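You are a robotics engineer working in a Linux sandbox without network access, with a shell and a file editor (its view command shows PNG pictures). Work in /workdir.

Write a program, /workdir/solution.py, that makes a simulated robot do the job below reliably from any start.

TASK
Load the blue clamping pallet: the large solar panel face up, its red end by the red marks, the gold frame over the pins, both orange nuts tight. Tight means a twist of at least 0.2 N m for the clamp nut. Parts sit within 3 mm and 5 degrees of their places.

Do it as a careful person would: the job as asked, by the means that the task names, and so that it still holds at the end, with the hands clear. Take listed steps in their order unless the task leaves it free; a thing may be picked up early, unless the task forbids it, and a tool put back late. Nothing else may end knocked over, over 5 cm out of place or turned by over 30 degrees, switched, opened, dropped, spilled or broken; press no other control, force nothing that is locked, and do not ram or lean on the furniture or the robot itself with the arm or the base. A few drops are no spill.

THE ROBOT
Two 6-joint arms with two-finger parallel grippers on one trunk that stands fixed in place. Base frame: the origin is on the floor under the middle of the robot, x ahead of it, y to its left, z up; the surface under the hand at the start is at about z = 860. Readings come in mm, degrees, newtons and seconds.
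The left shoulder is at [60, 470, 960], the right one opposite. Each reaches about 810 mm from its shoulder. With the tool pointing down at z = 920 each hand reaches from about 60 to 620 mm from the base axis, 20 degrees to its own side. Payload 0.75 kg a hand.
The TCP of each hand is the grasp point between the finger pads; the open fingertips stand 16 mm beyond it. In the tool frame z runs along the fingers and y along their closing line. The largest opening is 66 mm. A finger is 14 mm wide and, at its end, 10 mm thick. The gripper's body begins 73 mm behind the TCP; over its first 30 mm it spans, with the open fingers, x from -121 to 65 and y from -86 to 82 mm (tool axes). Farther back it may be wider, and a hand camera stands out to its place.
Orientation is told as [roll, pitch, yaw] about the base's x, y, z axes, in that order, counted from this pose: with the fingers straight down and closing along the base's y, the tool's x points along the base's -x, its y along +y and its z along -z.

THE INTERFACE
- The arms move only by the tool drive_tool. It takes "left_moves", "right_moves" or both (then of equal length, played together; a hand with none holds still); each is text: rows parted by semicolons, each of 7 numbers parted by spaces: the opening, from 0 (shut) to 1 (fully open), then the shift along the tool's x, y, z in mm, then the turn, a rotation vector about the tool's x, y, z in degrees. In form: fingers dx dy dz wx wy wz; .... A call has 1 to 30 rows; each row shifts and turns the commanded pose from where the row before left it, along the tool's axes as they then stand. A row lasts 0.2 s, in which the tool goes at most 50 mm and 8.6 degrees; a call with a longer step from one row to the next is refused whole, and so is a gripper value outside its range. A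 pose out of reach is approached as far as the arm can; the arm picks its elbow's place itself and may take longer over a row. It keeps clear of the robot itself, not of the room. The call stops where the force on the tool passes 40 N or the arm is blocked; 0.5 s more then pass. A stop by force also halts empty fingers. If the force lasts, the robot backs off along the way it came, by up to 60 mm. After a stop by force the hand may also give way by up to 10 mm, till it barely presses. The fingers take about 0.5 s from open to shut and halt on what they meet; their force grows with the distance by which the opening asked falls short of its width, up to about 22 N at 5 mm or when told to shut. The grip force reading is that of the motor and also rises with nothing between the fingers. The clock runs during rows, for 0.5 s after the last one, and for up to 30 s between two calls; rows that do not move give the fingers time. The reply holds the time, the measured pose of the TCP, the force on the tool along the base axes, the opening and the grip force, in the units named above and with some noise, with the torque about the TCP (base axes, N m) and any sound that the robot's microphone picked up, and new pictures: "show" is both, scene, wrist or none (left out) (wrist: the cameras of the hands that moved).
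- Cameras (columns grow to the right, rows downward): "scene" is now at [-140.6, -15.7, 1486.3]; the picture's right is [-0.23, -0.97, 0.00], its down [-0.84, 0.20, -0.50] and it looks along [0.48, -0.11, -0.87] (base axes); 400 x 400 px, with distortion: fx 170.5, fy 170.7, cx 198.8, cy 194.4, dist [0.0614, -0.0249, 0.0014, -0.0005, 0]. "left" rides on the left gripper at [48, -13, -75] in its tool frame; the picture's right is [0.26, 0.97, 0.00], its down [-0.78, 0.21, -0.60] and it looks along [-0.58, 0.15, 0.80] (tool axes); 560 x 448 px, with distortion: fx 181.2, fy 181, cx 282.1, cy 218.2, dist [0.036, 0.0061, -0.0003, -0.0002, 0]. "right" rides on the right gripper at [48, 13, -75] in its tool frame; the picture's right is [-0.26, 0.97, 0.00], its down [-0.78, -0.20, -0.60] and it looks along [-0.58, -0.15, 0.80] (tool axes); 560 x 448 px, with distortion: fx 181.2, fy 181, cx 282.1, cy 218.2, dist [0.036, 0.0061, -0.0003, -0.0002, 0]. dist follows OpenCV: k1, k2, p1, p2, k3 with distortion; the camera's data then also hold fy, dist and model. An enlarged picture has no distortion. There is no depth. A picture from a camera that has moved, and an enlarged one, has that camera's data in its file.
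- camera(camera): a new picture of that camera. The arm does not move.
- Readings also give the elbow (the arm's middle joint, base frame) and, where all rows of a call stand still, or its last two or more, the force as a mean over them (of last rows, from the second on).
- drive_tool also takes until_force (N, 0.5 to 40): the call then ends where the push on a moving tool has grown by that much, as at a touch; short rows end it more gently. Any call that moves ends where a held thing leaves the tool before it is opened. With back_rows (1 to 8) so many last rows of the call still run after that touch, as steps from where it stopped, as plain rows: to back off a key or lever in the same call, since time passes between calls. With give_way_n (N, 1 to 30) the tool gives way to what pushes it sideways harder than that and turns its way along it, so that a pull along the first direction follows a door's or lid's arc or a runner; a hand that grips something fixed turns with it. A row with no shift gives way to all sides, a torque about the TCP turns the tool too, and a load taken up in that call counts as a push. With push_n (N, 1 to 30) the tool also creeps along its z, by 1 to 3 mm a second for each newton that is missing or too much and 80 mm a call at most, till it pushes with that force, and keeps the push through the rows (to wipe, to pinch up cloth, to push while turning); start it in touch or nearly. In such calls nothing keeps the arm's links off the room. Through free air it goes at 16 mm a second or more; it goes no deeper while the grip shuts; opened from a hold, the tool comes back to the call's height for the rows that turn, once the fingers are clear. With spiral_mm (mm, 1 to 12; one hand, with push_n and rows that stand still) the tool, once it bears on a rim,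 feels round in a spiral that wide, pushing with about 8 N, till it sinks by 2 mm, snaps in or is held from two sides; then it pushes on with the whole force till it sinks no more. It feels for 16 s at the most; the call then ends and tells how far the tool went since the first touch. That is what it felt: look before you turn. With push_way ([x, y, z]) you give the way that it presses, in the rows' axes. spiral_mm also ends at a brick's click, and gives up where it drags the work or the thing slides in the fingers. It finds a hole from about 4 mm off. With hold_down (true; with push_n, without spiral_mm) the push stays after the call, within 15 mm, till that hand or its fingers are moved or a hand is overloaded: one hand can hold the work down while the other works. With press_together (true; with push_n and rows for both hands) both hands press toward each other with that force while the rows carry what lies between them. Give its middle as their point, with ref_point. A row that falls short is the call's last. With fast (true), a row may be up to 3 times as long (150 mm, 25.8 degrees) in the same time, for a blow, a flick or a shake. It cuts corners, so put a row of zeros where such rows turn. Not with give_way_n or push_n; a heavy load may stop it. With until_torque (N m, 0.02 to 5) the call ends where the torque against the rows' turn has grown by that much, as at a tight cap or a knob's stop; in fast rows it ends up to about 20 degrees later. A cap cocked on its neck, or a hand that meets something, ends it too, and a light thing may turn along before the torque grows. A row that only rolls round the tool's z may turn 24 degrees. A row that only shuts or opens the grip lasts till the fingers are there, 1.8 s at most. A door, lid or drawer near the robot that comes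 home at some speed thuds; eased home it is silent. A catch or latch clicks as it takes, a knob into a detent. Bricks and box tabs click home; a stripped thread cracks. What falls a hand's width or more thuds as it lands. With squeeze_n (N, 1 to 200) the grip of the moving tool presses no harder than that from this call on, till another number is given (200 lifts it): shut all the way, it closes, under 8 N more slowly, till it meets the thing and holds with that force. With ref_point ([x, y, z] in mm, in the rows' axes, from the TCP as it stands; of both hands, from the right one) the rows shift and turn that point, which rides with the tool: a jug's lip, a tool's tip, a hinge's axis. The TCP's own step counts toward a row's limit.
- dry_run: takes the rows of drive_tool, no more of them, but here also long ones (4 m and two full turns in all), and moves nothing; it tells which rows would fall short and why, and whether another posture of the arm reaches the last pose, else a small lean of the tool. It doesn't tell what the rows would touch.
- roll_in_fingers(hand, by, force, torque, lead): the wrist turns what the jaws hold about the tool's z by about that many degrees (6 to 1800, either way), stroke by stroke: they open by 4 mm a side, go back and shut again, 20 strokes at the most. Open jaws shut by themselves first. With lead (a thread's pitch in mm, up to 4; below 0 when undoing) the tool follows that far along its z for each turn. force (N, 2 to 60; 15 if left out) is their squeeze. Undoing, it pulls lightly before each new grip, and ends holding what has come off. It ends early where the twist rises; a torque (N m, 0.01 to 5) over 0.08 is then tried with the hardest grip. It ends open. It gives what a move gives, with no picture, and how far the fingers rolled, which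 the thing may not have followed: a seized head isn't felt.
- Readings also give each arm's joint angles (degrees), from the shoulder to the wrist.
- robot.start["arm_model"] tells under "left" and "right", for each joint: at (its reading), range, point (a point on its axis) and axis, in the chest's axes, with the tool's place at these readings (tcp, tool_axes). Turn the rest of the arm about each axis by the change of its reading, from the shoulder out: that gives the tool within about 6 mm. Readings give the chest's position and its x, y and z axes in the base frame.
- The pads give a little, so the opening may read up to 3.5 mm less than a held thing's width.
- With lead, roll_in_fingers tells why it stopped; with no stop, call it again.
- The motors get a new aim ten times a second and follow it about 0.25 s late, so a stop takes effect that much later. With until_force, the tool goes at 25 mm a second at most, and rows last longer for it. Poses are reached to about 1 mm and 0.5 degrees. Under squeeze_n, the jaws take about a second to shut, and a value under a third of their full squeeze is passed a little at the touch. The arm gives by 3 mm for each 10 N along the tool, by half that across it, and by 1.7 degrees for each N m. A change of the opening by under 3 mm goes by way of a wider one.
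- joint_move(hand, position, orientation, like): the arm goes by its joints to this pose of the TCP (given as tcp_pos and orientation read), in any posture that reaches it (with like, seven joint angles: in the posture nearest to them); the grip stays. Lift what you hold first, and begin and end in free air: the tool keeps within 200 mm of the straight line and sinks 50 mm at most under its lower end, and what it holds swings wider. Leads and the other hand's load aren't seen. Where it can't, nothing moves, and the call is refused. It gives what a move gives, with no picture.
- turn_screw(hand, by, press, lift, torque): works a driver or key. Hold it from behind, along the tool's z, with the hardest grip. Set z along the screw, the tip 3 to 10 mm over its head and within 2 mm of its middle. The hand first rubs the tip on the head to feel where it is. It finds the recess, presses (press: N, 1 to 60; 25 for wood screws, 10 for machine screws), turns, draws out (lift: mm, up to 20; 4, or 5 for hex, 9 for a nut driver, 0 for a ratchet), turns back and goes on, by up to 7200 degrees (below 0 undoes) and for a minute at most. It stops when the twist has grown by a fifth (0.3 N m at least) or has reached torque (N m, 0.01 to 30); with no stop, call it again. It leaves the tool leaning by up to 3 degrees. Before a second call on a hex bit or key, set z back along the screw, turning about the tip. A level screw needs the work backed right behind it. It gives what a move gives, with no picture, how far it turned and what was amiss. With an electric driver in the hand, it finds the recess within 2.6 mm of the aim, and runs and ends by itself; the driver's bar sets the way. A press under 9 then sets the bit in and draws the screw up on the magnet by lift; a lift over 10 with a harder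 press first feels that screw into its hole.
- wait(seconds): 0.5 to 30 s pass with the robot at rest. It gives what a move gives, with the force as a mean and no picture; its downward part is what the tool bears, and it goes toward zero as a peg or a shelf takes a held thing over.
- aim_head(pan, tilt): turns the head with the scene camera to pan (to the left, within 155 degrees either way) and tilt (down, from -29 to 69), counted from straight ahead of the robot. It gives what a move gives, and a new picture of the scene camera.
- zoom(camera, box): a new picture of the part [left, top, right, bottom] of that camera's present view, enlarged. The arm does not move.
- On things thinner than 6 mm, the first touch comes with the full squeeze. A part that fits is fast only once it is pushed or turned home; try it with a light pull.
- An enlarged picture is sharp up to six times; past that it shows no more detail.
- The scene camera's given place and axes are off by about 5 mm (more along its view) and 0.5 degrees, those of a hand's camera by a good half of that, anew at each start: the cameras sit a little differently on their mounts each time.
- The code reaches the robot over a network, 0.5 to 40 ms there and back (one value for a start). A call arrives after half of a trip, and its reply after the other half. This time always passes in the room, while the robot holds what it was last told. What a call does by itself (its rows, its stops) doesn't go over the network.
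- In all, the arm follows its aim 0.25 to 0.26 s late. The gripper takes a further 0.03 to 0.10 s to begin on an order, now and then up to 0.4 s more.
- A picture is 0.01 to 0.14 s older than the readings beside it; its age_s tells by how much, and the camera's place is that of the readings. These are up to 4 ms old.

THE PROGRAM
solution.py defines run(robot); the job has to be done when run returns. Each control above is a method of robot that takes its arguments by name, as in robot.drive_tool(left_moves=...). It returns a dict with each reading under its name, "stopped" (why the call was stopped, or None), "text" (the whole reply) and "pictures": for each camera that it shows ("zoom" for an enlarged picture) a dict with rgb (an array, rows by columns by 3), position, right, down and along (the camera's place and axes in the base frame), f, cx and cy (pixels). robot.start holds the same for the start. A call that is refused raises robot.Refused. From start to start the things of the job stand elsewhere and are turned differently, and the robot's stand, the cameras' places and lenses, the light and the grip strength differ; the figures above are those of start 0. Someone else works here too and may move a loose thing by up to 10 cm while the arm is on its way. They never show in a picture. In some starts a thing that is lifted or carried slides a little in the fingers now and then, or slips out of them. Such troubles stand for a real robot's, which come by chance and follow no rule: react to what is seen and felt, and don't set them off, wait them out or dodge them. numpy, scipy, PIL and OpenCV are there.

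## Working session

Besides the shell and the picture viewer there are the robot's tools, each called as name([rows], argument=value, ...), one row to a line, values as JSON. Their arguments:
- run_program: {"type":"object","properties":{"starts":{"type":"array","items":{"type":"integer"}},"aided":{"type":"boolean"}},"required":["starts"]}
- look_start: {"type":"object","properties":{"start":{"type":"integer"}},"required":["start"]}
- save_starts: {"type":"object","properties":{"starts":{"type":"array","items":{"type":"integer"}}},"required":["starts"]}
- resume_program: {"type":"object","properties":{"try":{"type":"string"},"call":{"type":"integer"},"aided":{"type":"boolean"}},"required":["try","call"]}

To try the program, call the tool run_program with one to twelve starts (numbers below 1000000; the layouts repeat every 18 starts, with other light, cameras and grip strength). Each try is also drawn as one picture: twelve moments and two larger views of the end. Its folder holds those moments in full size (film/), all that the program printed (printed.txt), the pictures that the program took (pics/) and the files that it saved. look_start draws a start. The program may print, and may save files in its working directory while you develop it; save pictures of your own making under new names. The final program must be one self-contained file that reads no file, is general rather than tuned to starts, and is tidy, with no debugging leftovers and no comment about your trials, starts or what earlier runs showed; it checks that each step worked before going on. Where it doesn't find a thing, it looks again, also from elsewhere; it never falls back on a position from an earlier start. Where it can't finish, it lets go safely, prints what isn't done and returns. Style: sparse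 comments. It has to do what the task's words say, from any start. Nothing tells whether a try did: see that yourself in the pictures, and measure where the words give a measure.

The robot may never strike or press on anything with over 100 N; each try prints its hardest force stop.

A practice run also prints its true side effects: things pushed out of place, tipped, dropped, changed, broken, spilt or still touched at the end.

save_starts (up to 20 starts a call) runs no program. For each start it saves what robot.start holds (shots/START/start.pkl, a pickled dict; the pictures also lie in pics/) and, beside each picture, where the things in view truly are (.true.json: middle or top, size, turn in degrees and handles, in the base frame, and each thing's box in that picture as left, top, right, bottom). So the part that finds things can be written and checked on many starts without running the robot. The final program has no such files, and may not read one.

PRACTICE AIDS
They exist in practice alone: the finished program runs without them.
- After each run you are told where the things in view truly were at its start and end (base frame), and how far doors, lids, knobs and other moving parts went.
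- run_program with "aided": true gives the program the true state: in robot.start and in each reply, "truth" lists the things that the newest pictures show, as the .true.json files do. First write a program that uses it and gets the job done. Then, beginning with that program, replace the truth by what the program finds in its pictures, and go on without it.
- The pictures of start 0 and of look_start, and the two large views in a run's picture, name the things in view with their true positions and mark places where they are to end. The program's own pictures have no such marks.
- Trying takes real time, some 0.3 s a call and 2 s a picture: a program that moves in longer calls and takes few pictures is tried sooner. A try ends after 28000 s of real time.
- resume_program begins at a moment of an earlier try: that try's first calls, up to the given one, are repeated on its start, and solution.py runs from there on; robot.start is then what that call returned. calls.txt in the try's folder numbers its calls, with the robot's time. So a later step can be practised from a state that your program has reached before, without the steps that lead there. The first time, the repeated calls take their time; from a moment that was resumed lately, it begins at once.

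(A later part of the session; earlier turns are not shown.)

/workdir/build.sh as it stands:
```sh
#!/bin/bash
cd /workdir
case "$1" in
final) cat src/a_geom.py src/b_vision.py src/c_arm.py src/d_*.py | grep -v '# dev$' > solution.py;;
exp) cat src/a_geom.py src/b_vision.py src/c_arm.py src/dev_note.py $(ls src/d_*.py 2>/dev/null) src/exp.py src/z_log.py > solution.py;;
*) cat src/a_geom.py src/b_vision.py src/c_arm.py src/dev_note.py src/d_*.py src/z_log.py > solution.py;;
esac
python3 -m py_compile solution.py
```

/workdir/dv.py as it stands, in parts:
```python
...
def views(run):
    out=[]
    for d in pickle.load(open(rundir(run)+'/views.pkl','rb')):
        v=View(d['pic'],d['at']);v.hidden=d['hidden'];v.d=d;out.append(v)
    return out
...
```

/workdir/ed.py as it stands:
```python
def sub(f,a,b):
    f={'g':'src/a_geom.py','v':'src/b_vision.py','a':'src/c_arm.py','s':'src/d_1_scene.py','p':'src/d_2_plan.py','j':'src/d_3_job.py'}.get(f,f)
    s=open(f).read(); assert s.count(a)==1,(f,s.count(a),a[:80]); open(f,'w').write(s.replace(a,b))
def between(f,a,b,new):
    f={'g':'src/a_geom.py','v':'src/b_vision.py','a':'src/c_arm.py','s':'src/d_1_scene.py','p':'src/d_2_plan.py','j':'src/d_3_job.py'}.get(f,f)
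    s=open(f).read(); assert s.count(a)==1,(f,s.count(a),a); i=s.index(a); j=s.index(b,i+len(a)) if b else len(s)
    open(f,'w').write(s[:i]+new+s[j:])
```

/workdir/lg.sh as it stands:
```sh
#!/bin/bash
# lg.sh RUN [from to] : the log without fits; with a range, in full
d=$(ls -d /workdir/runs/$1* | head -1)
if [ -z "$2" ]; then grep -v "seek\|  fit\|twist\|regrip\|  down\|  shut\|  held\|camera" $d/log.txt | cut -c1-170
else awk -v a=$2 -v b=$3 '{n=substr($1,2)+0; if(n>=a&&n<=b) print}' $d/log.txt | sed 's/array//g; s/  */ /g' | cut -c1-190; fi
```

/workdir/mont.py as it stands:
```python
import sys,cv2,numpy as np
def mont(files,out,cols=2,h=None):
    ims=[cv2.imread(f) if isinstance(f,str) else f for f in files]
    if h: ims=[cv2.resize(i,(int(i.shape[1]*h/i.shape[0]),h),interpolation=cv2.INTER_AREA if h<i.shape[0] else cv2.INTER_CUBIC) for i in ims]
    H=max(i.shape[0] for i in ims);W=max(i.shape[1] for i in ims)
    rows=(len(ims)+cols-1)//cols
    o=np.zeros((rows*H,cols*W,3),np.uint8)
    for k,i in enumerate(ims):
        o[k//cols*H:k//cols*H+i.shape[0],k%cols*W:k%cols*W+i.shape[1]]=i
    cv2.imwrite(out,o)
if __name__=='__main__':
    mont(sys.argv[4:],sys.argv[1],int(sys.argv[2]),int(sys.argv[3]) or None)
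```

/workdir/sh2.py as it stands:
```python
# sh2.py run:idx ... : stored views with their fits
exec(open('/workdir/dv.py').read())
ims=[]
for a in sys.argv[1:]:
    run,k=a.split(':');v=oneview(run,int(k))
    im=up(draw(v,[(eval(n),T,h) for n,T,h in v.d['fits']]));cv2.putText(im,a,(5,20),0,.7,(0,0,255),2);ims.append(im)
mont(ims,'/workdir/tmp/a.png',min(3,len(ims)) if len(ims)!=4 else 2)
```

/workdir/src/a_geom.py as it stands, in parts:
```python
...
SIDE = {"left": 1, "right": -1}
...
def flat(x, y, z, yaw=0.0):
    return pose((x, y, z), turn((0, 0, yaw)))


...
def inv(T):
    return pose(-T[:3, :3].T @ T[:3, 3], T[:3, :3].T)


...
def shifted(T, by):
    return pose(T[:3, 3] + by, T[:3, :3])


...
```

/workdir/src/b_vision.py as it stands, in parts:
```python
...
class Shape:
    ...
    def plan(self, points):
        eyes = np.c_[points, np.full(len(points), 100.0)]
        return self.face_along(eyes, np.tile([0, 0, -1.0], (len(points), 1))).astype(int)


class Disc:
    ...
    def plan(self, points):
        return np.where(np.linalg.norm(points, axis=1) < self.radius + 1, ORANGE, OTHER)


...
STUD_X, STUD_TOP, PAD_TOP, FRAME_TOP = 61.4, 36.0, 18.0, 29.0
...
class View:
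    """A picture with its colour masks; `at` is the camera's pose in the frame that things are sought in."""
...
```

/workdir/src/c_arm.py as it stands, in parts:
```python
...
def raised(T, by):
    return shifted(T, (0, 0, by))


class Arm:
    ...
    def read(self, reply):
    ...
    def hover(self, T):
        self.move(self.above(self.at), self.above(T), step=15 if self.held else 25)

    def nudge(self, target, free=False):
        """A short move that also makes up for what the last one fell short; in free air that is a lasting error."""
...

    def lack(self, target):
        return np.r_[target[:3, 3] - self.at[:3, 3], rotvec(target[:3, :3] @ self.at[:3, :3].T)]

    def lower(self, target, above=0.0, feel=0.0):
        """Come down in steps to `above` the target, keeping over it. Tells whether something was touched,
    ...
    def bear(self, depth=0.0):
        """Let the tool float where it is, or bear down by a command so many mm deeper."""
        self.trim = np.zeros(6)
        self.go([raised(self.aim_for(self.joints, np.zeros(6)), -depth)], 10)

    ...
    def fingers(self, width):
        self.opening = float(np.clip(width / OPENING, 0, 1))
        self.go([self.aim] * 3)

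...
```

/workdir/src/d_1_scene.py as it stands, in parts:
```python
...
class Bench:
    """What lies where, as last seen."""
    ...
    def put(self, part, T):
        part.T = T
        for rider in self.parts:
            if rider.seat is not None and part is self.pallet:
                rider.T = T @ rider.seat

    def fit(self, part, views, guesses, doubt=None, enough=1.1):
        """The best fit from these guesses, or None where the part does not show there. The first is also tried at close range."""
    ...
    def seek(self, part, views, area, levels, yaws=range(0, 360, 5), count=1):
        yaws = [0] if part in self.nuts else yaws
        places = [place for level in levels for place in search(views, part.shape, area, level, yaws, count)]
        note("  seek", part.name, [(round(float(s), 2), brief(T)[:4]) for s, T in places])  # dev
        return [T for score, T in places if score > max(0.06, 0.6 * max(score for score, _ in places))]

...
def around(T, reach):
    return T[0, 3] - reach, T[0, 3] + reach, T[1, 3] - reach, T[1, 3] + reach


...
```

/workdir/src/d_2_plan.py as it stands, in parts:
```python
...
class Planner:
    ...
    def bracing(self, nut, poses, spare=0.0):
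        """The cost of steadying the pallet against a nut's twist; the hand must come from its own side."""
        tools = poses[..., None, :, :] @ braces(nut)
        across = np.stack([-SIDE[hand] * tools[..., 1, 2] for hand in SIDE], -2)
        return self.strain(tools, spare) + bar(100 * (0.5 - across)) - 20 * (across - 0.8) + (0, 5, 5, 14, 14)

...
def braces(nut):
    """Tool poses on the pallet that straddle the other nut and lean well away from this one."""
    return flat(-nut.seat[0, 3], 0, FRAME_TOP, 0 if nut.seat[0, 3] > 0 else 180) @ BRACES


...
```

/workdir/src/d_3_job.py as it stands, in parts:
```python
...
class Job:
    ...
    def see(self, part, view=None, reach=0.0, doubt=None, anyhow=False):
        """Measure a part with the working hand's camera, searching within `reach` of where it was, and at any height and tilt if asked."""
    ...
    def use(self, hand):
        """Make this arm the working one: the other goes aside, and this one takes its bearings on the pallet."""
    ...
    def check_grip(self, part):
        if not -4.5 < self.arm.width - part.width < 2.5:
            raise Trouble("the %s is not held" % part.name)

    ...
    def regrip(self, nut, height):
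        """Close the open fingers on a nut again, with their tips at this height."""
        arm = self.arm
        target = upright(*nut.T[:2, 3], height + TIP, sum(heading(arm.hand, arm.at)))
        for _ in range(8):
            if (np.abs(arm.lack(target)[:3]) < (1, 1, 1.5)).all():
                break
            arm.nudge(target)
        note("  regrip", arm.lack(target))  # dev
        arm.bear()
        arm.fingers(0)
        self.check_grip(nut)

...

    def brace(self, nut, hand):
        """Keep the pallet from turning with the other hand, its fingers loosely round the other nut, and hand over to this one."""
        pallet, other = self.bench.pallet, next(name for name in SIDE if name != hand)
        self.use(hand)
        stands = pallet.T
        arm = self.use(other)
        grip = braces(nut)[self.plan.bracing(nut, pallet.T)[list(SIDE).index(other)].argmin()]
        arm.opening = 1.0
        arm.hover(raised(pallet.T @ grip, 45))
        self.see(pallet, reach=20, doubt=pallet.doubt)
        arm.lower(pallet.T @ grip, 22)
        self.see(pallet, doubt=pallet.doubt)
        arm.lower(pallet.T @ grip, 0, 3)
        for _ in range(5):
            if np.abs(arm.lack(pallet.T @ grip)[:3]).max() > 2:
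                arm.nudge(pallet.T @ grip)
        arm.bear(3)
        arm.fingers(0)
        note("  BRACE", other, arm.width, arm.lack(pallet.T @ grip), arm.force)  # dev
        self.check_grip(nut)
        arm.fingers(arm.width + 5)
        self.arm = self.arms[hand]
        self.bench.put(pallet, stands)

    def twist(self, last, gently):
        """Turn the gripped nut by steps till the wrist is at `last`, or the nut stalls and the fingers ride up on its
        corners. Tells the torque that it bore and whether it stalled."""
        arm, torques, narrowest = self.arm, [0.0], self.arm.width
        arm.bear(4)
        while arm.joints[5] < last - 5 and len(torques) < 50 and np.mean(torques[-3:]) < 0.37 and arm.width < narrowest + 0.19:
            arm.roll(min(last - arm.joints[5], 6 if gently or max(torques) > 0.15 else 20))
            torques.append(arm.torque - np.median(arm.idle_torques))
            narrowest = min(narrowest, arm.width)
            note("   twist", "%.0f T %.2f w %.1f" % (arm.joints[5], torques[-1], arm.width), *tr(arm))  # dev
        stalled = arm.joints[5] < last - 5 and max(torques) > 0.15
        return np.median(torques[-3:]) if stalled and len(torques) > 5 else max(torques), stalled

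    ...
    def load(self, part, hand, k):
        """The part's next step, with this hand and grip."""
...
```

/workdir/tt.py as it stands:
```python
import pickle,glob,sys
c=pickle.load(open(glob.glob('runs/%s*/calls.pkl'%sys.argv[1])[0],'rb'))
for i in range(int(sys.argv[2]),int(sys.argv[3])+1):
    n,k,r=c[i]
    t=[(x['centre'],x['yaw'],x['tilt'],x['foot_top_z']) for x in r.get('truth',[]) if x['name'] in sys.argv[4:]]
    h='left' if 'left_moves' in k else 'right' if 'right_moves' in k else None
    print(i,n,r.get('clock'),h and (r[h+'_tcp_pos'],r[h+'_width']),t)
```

```bash
cd /workdir && cat > tmp/sh.py <<'E'
import re,glob,sys,numpy as np
R={}
for d in sorted(glob.glob(sys.argv[1])):
    name=None
    for l in open(d+'/log.txt'):
        if ' TAKE ' in l: name=l.split()[2]
        v=[np.array(x.split(),float) for x in re.findall(r'\[([^\]]*)\]',l)] if ('  down' in l or '  shut' in l or 'regrip' in l or 'BRACE' in l) else 0
        if '  down' in l: dn=v[0][2]
        if '  shut' in l: R.setdefault(name,[]).append((dn,v[1][2]))
        if 'regrip' in l: R.setdefault('regrip',[]).append((v[0][2],v[0][2]))
        if 'BRACE' in l: R.setdefault('brace',[]).append((v[0][2],np.hypot(*v[0][:2])))
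for n,r in R.items():
    r=np.array(r);print(n,len(r),'down',np.percentile(r[:,0],[0,10,50,90,100]).round(1),'shut',np.percentile(r[:,1],[0,10,50,90,100]).round(1))
E
python3 tmp/sh.py 'runs/04[23]*'; python3 sh2.py 043_start58:$(grep "fit pallet" runs/043_start58/log.txt | awk '{n=substr($1,2)+0; if(n<710&&n>695) print $4}' | head -1) 043_start58:$(grep "fit pallet" runs/043_start58/log.txt | awk '{n=substr($1,2)+0; if(n<710&&n>695) print $4}' | tail -1); ./lg.sh 043_start58 695 710; python3 tt.py 043_start58 697 714 "clamp nut" | cut -c1-200
```

```text
pallet 67 down [-0.6 -0.3  0.8  2.   2.9] shut [-2.  -0.4  0.8  2.   2.7]
panel 30 down [-0.2  0.4  2.7  5.4  9. ] shut [0.3 0.4 1.7 5.7 6.3]
frame 29 down [-1.3 -0.4  0.6  1.6  2.4] shut [-2.1 -0.8  1.   2.   2.5]
nut 47 down [-2.8 -0.2  0.7  2.2  4.2] shut [-3.  -0.6  0.8  1.9  3.3]
regrip 319 down [-3.9 -0.9  0.3  1.3  2.7] shut [-3.9 -0.9  0.3  1.3  2.7]
brace 38 down [-0.8 -0.5  1.2  2.9  4.3] shut [0.2 0.5 1.1 2.  3.7]
#695 fit pallet 135 612 0.99 [451.36 -17.52 -0.52 -93.65 -0.08 0.07] [0.12 0.17 0.19 0.16 0.2 0.11]
#695 USE left [ 0.14 0.36 -0.8 1.32 -0.87 2.27] [0.35 0.25 0.44 0.11 0.22 0.34] [451.38 -17.49 -0.29 -93.65 -0.1 0.08]
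#697 seek pallet [(0.45, ([451.38, -15.49, -0.29, -93.65]))]
#697 fit pallet 136 391 0.65 [451.81 -14.52 2.08 -94.4 -0.54 0.65] [0.2 0.05 0.11 0.2 0.14 0.06]
#701 fit pallet 137 273 0.46 [452.02 -14.07 3.34 -93.76 -1.02 2.18] [0.29 0.08 0.16 0.18 0.14 0.1 ]
#710 BRACE left 0.0 [-1.49 -2.7 2.19 -0.21 0.13 -0.31] [-0.2 0.6 1.5]
#710 TROUBLE the nut is not held
697 zoom None None [([436.0, -85.0, 896.0], 33.0, 0, [889.0, 903.0]), ([446.0, 37.0, 896.0], 2.0, 0, [889.0, 903.0])]
698 drive_tool 782.9 ([450.1, 54.4, 940.5], 65.9) [([436.0, -85.0, 896.0], 33.0, 0, [889.0, 903.0]), ([446.0, 37.0, 896.0], 2.0, 0, [889.0, 903.0])]
699 drive_tool 783.6 ([450.6, 53.8, 935.7], 65.9) [([436.0, -85.0, 896.0], 33.0, 0, [889.0, 903.0]), ([446.0, 37.0, 896.0], 2.0, 0, [889.0, 903.0])]
700 drive_tool 784.4 ([448.3, 54.5, 934.6], 65.9) [([436.0, -85.0, 896.0], 33.0, 0, [889.0, 903.0]), ([446.0, 37.0, 896.0], 2.0, 0, [889.0, 903.0])]
701 zoom None None [([436.0, -85.0, 896.0], 33.0, 0, [889.0, 903.0]), ([446.0, 37.0, 896.0], 2.0, 0, [889.0, 903.0])]
702 drive_tool 785.7 ([449.1, 55.6, 928.7], 65.9) [([436.0, -85.0, 896.0], 33.0, 0, [889.0, 903.0]), ([446.0, 37.0, 896.0], 2.0, 0, [889.0, 903.0])]
703 drive_tool 786.6 ([448.3, 56.6, 918.8], 65.9) [([436.0, -85.0, 896.0], 33.0, 0, [889.0, 903.0]), ([446.0, 37.0, 896.0], 2.0, 0, [889.0, 903.0])]
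704 drive_tool 787.4 ([448.7, 57.0, 913.4], 65.9) [([436.0, -85.0, 896.0], 33.0, 0, [889.0, 903.0]), ([446.0, 37.0, 896.0], 2.0, 0, [889.0, 903.0])]
705 drive_tool 788.1 ([448.5, 57.6, 907.2], 65.9) [([436.0, -85.0, 896.0], 33.0, 0, [889.0, 903.0]), ([446.0, 37.0, 896.0], 2.0, 0, [889.0, 903.0])]
706 drive_tool 789.0 ([449.1, 57.6, 907.9], 65.9) [([436.0, -85.0, 896.0], 33.0, 0, [889.0, 903.0]), ([446.0, 37.0, 896.0], 2.0, 0, [889.0, 903.0])]
707 drive_tool 789.8 ([449.4, 57.6, 908.8], 65.9) [([436.0, -85.0, 896.0], 33.0, 0, [889.0, 903.0]), ([446.0, 37.0, 896.0], 2.0, 0, [889.0, 903.0])]
708 drive_tool 790.5 ([449.6, 57.5, 910.5], 65.9) [([436.0, -85.0, 896.0], 33.0, 0, [889.0, 903.0]), ([446.0, 37.0, 896.0], 2.0, 0, [889.0, 903.0])]
709 drive_tool 791.6 ([449.7, 57.3, 910.5], 65.9) [([436.0, -85.0, 896.0], 33.0, 0, [889.0, 903.0]), ([446.0, 37.0, 896.0], 2.0, 0, [889.0, 903.0])]
710 drive_tool 793.2 ([449.6, 58.9, 909.5], 0.0) [([435.0, -102.0, 896.0], 32.0, 0, [889.0, 903.0]), ([446.0, 19.0, 896.0], 2.0, 0, [889.0, 903.0])]
711 drive_tool 793.9 ([449.5, 59.1, 909.0], 0.0) [([435.0, -102.0, 896.0], 32.0, 0, [889.0, 903.0]), ([446.0, 19.0, 896.0], 2.0, 0, [889.0, 903.0])]
712 drive_tool 795.2 ([450.0, 58.7, 909.4], 37.9) [([435.0, -102.0, 896.0], 32.0, 0, [889.0, 903.0]), ([446.0, 19.0, 896.0], 2.0, 0, [889.0, 903.0])]
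713 drive_tool 796.4 ([451.1, 58.5, 926.6], 37.9) [([435.0, -102.0, 896.0], 32.0, 0, [889.0, 903.0]), ([446.0, 19.0, 896.0], 2.0, 0, [889.0, 903.0])]
714 drive_tool 801.1 ([292.5, 433.0, 1072.0], 65.9) [([435.0, -102.0, 896.0], 32.0, 0, [889.0, 903.0]), ([446.0, 19.0, 896.0], 2.0, 0, [889.0, 903.0])]
```

View /workdir/tmp/a.png

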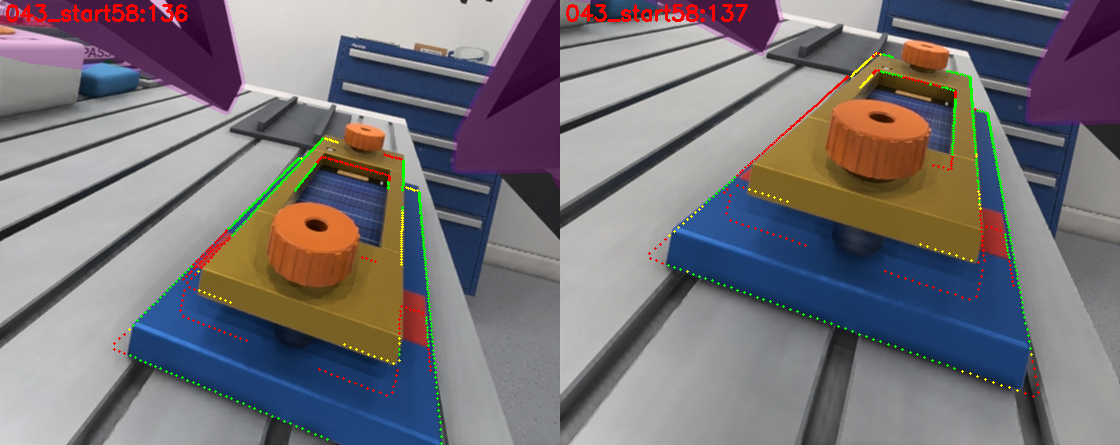

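```bash
cd /workdir && cat > tmp/bn.py <<'E'
exec(open('/workdir/dv.py').read())
import re
def note(*a): pass
np.set_printoptions(precision=1,suppress=True,linewidth=200)
b=Bench(None);rng=np.random.default_rng(0);nut=b.nuts[0]
for d in sorted(glob.glob('runs/043*')):
    L=open(d+'/log.txt').read().split('\n');D=pickle.load(open(d+'/views.pkl','rb'));out=[]
    for i,l in enumerate(L):
        if 'BRACE' in l:
            for k in [int(m) for m in re.findall(r'fit pallet (\d+)','\n'.join(L[i-3:i]))]:
                dd=D[k];v=View(dd['pic'],dd['at']);n,T,h=dd['fits'][-1];v.hidden=h
                N=min((T@flat(x,0,FRAME_TOP) for x in (STUD_X,-STUD_X)),key=lambda N:np.linalg.norm(N[:3,3]-v.at[:3,3]));N=flat(*N[:3,3]);res=[]
                for t in range(3):
                    G=shifted(N,rng.normal(size=3)*(6,6,2));f=b.fit(nut,[v],[G]+b.seek(nut,[v],around(G,20),[G[2,3]]))
                    res.append((f.T[:3,3]-N[:3,3]) if f else np.full(3,99.))
                res=np.array(res);out.append('%s±%.1f/%.2f'%(np.median(res,0),np.ptp(res,axis=0).max(),f.share if f else 0))
    print(d[9:],' '.join(out))
E
python3 tmp/bn.py; grep -h "left the tool\|is not held" runs/039*/log.txt runs/04*/log.txt | grep TROUBLE | wc -l; for f in runs/039*/log.txt runs/04*/log.txt; do awk -v f=$f '/ TAKE /{n=$3} /TROUBLE/&&(/left the tool/||/is not held/){printf "%s %s %s; ", substr(f,6,11),$1,n}' $f; done
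```

```text
start54 [-0.7 -0.5  0. ]±0.0/0.90 [-1.5 -1.7 -0.4]±0.1/0.90 [-0.2  0.5 -0.3]±0.1/0.92 [-0.5  1.5 -0.6]±0.0/0.94
start55 [-0.5 -1.1  0.5]±0.0/0.91 [-1.5 -0.2 -0.9]±100.5/0.86 [-0.   1.1  0.1]±0.1/0.95 [ 0.4  1.7 -0.1]±0.0/0.97
start56 [0.3 0.6 0.6]±0.1/0.79 [1.1 0.6 0.4]±0.1/0.74 [-0.3 -0.2 -0. ]±0.1/0.92 [-0.2 -1.1 -0.3]±0.0/0.94
start57 [-0.2  0.4  0.4]±0.0/0.65 [-0.3  0.3  0.7]±0.0/0.53 [-0.6 -0.5  0.2]±0.1/0.72 [99. 99. 99.]±101.1/0.78
start58 [0.4 0.4 0.7]±0.0/1.00 [0.5 1.4 0.1]±0.0/0.97 [-0.1 -7.   0.9]±0.1/0.99 [ 0.4 -9.   1.2]±0.1/0.92 [0.5 0.4 0.8]±0.0/0.99 [ 0.9 -0.8  0.5]±0.1/0.97
start59 [-0.3  0.6  0.1]±0.0/0.97 [-0.8  0.  -0.1]±0.0/1.00 [-0.2  1.1  0.1]±0.1/0.93 [ 0.1  1.8 -0.1]±0.2/0.86
start60 [0.5 0.5 0.4]±0.0/0.94 [0.4 0.9 0.1]±0.1/0.97 [ 0.7 -0.   0.1]±0.0/1.00 [ 0.7 -0.1  0.5]±0.0/1.00 [0.7 0.5 0.7]±0.0/0.99 [ 0.8 -0.4  0.2]±0.0/1.00
start61 [ 0.2 -0.9  1.7]±0.3/0.94 [0.4 0.5 0.8]±0.0/0.96 [-0.2  0.8  0.4]±0.0/0.80 [ 0.3 -0.1  0.2]±0.0/0.94
start62 [-0.2  0.7  0.3]±0.0/1.00 [-0.5  1.7 -0.2]±0.0/1.00 [-0.1 -0.7  0.1]±0.0/0.95 [ 0.5 -1.3  0. ]±0.2/0.99
start64 [-0.6  0.1  0.6]±0.0/0.97 [-0.5  1.1  0.4]±0.0/0.92 [-0.  -1.2 -0.1]±0.0/0.92 [ 0.3 -1.8 -0.3]±0.0/0.92
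start65 [0.9 0.9 0. ]±0.1/0.90 [ 1.   1.3 -0. ]±0.9/0.81 [0.3 0.2 0.4]±0.1/0.74 [-0.5  1.   0. ]±0.1/0.65
start69 [-4.9 -4.   1.9]±0.1/0.70 [-8.5 -6.9  1.1]±0.1/0.81 [ 0.6 -0.1  0. ]±0.0/0.69 [ 1.2  1.3 -0.1]±0.1/0.83
29
039_start19 #45 panel; 039_start26 #607 nut; 040_start18 #517 nut; 040_start18 #666 nut; 040_start18 #733 nut; 040_start18 #795 nut; 040_start18 #861 nut; 040_start18 #927 nut; 040_start18 #995 nut; 040_start18 #1060 nut; 040_start18 #1128 nut; 040_start18 #1199 nut; 040_start18 #1269 nut; 040_start18 #1338 nut; 040_start5/ #885 nut; 040_start5/ #951 nut; 040_start5/ #1027 nut; 040_start5/ #1102 nut; 041_start36 #793 nut; 042_start37 #113 panel; 042_start37 #149 panel; 042_start37 #240 panel; 042_start37 #274 panel; 042_start40 #520 frame; 042_start44 #284 frame; 042_start44 #410 frame; 043_start58 #710 pallet; 043_start60 #582 nut; 043_start62 #50 panel; 
```

```bash
cd /workdir && python3 - <<'E'
exec(open('/workdir/ed.py').read())
between('j','    def brace(self, nut, hand):','    def twist(self','''    def brace(self, nut, hand):
        """Keep the pallet from turning with the other hand, its fingers loosely round the other nut, and hand over to this one."""
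        pallet, other = self.bench.pallet, next(name for name in SIDE if name != hand)
        twin = next(each for each in self.bench.nuts if each is not nut)
        self.use(hand)
        stands = pallet.T
        arm = self.use(other)
        grip = inv(twin.seat) @ braces(nut)[self.plan.bracing(nut, pallet.T)[list(SIDE).index(other)].argmin()]
        arm.opening = 1.0
        arm.hover(raised(twin.T @ grip, 45))
        self.see(twin, reach=20)
        arm.lower(twin.T @ grip, 22)
        self.see(twin, reach=8)
        arm.lower(twin.T @ grip, 0, 3)
        arm.settle(twin.T @ grip, 2)
        arm.fingers(0)
        note("  BRACE", other, arm.width, arm.lack(twin.T @ grip), arm.force)  # dev
        self.check_grip(twin)
        arm.fingers(arm.width + 5)
        self.arm = self.arms[hand]
        self.bench.put(pallet, stands)

''')
sub('j','''        for _ in range(8):
            if (np.abs(arm.lack(target)[:3]) < (1, 1, 1.5)).all():
                break
            arm.nudge(target)
        note("  regrip", arm.lack(target))  # dev
        arm.bear()
        arm.fingers(0)
''','''        arm.settle(target, (1, 1, 1.5))
        arm.fingers(0)
        note("  regrip", arm.lack(target))  # dev
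''')
sub('a','''    def lack(self, target):''','''    def settle(self, target, within):
        """Come to rest this near a target close by."""
        for _ in range(8):
            if (np.abs(self.lack(target)[:3]) < within).all():
                break
            self.nudge(target)
        self.nudge(self.at)

    def lack(self, target):''')
E
./lg.sh 043_start64 70 100 | grep -v seek; python3 tt.py 043_start64 60 82 "clamping pallet" | cut -c1-150 | awk 'NR%4==1'; ./lg.sh 043_start62 38 75 | grep -v seek
```

```text
#73 down [-0.3 0.53 -0.17 0.03 0.07 0.17] [-6.5 -3.9 11.5]
#75 shut 48.8 [-2.5 -0.9 3. ] [-0.01 -0.41 0.35 -0.03 0.16 0.27]
#76 fit panel 20 419 0.83 [ 526.67 -191.8 0.13 84.75 0.11 0.22] [0.03 0.03 0.1 0.58 0.21 0.06]
#78 fit panel 21 413 0.82 [ 526.01 -191.78 47.75 84.98 0.82 0.52] [0.02 0.03 0.09 0.51 0.19 0.05]
#78 held [ 7.35 0.19 -0.46 -0.39 0.08 -0.13]
#78 stands 0.0
#80 fit panel 22 467 0.93 [347.86 28.92 58.32 -82.89 0.62 -0.21] [0.03 0.04 0.12 0.55 0.2 0.07]
#80 fit pallet 22 161 0.9 [355.84 45.28 1.22 -82.87 -0.02 -0.74] [0.1 0.08 0.26 0.47 0.36 0.1 ]
#80 off [14.51 -9.84 39.3 -0.7 -0.44 -0.03] [ -9.8 -16.5 -5.4]
#80 TROUBLE the pallet is out of reach
#80 LAY [ 517. -203.68 0.51 97.11 -0. 0. ]
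60 drive_tool 74.0 ([531.6, -198.2, 912.2], 58.7) [([360.0, 33.0, 878.0], -83.0, 0, [860.0, 896.0])]
64 drive_tool 76.2 ([529.4, -199.0, 899.9], 58.7) [([360.0, 33.0, 878.0], -83.0, 0, [860.0, 896.0])]
68 zoom None None [([360.0, 33.0, 878.0], -83.0, 0, [860.0, 896.0])]
72 drive_tool 81.7 ([530.2, -199.1, 875.4], 58.1) [([360.0, 33.0, 878.0], -83.0, 0, [860.0, 896.0])]
76 zoom None None [([360.0, 33.0, 878.0], -83.0, 0, [860.0, 896.0])]
80 zoom None None [([360.0, 33.0, 878.0], -83.0, 0, [860.0, 896.0])]
#39 fit panel 9 166 0.98 [ 459.12 -280.35 7.74 98.51 -12.45 -5.42] [0.15 0.05 0.19 0.29 0.17 0.08]
#44 down [-0.35 0.72 2.3 -0.08 0.03 0.17] [ 3.5 1.2 10.3]
#46 shut 48.4 [5. 3.8 9.8] [-1.8 -0.01 1.75 -0.37 0.56 0.28]
#47 fit panel 10 160 0.97 [ 461.05 -280.53 9.26 98.28 -14.44 -5.98] [0.15 0.05 0.17 0.26 0.15 0.08]
#49 fit panel 11 162 0.98 [ 459.84 -281.34 58.95 98.25 -13.93 -5.68] [0.14 0.04 0.15 0.24 0.14 0.07]
#49 held [ 27.03 1.04 -6.35 -0.15 13.32 -179.5 ]
#49 stands 13.4
#50 stopped right stopped in row 27 (right hand): the held thing left the tool; the commanded pose is now the measured one [ 473.38 -106.28 934.97] [-3.3 -3.1 -1. ]
#50 TROUBLE the right arm was stopped: stopped in row 27 (right hand): the held thing left the tool; the commanded pose is now the measured one
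#58 fit pallet 11 551 0.7 [ 467.34 -86.52 0.84 -103.76 -0.2 0.14] [0.13 0.72 0.73 0.21 0.27 0.22]
#58 fit frame 11 498 1.0 [506.01 76. 0.63 -9.58 -0.29 -0.18] [0.91 0.29 0.93 0.39 0.2 0.17]
#58 fit panel 11 138 0.78 [467.85 -76.7 16.03 -59.79 2.41 0.52] [5.6 7.91 8.73 2.69 1.64 1.57]
#58 fit nut 11 288 1.0 [550.96 218.11 -0.02 5.12 0.07 0.01] [1.12 0.32 1. 0.49 0.49 2.35]
#58 fit nut 11 288 1.0 [444.17 203.82 -0.03 5.61 -0.07 0.01] [0.96 0.3 1. 0.49 0.49 3.42]
#58 fit board 11 269 0.82 [ 501.63 -298.84 0.88 -65.77 -1.47 0.33] [0.85 0.7 0.98 0.37 0.33 0.36]
#60 fit pallet 12 335 0.63 [ 480.2 -76.76 -0.08 -103.82 0.06 -0. ] [0.17 0.21 0.37 0.26 0.19 0.11]
#61 fit pallet 13 337 0.63 [ 479.67 -78.09 -0.31 -103.91 -0.02 -0.02] [0.11 0.13 0.25 0.18 0.13 0.07]
#61 USE right [ 0.04 0.75 -1.15 -1.33 -0.84 4.21] [0.31 0.44 0.73 0.19 0.39 0.41] [ 479.67 -78.09 -0.31 -103.91 -0.02 -0.02]
#63 fit panel 14 353 0.87 [475.62 -66.26 21.22 -58.5 0.4 -2.62] [0.05 0.31 0.21 0.8 0.39 0.2 ]
#64 fit panel 15 352 0.87 [475.35 -67.17 21.6 -58.55 0.38 -2.68] [0.05 0.3 0.21 0.8 0.38 0.19]
#64 TAKE panel right 153 [ 0. 0. -1.83 6.98 9.99 0.61]
#66 fit panel 16 483 0.86 [474.46 -67.77 18.77 -58.62 0.81 -2.81] [0.04 0.04 0.2 0.85 0.4 0.08]
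#73 fit panel 17 516 0.97 [474.78 -68.19 19.37 -58.59 0.56 -2.81] [0.02 0.03 0.1 0.56 0.2 0.05]
```

```bash
cd /workdir && ./build.sh && python3 sa.py 043_start62 043_start55 043_start69 | cut -c1-150; rm -rf runs/0[0-2]*/{views.pkl,calls.pkl}
```

```text
043_start62 12 [] pallet [-4 -9  1] yaw 0 tilt 0/0 | frame [-2 -8  1] yaw 0 tilt 0/0 | panel [  5 -15  -9] yaw 178 tilt 12/13
043_start62 55 [] pallet [-4 -9  1] yaw 0 tilt 0/0 | frame [-2 -8  1] yaw 0 tilt 0/0 | panel [ 2 -9 -3] yaw 178 tilt 2/2
043_start55 7 [] pallet [ 2 -5  0] yaw 0 tilt 0/0 | frame [ 3 -5  1] yaw 0 tilt 0/0 | panel [ 2 -5  4] yaw 179 tilt 14/19
043_start69 10 [] pallet [-3 -3 -1] yaw 0 tilt 1/0 | frame [-6 -6 -1] yaw 0 tilt 0/0 | panel [ 1 -1 -2] yaw 179 tilt 5/9
043_start69 54 [] pallet [-4 -3 -1] yaw 0 tilt 1/0 | frame [-6 -6 -1] yaw 0 tilt 0/0 | panel [ 4 -6 -9] yaw 179 tilt 0/0
```

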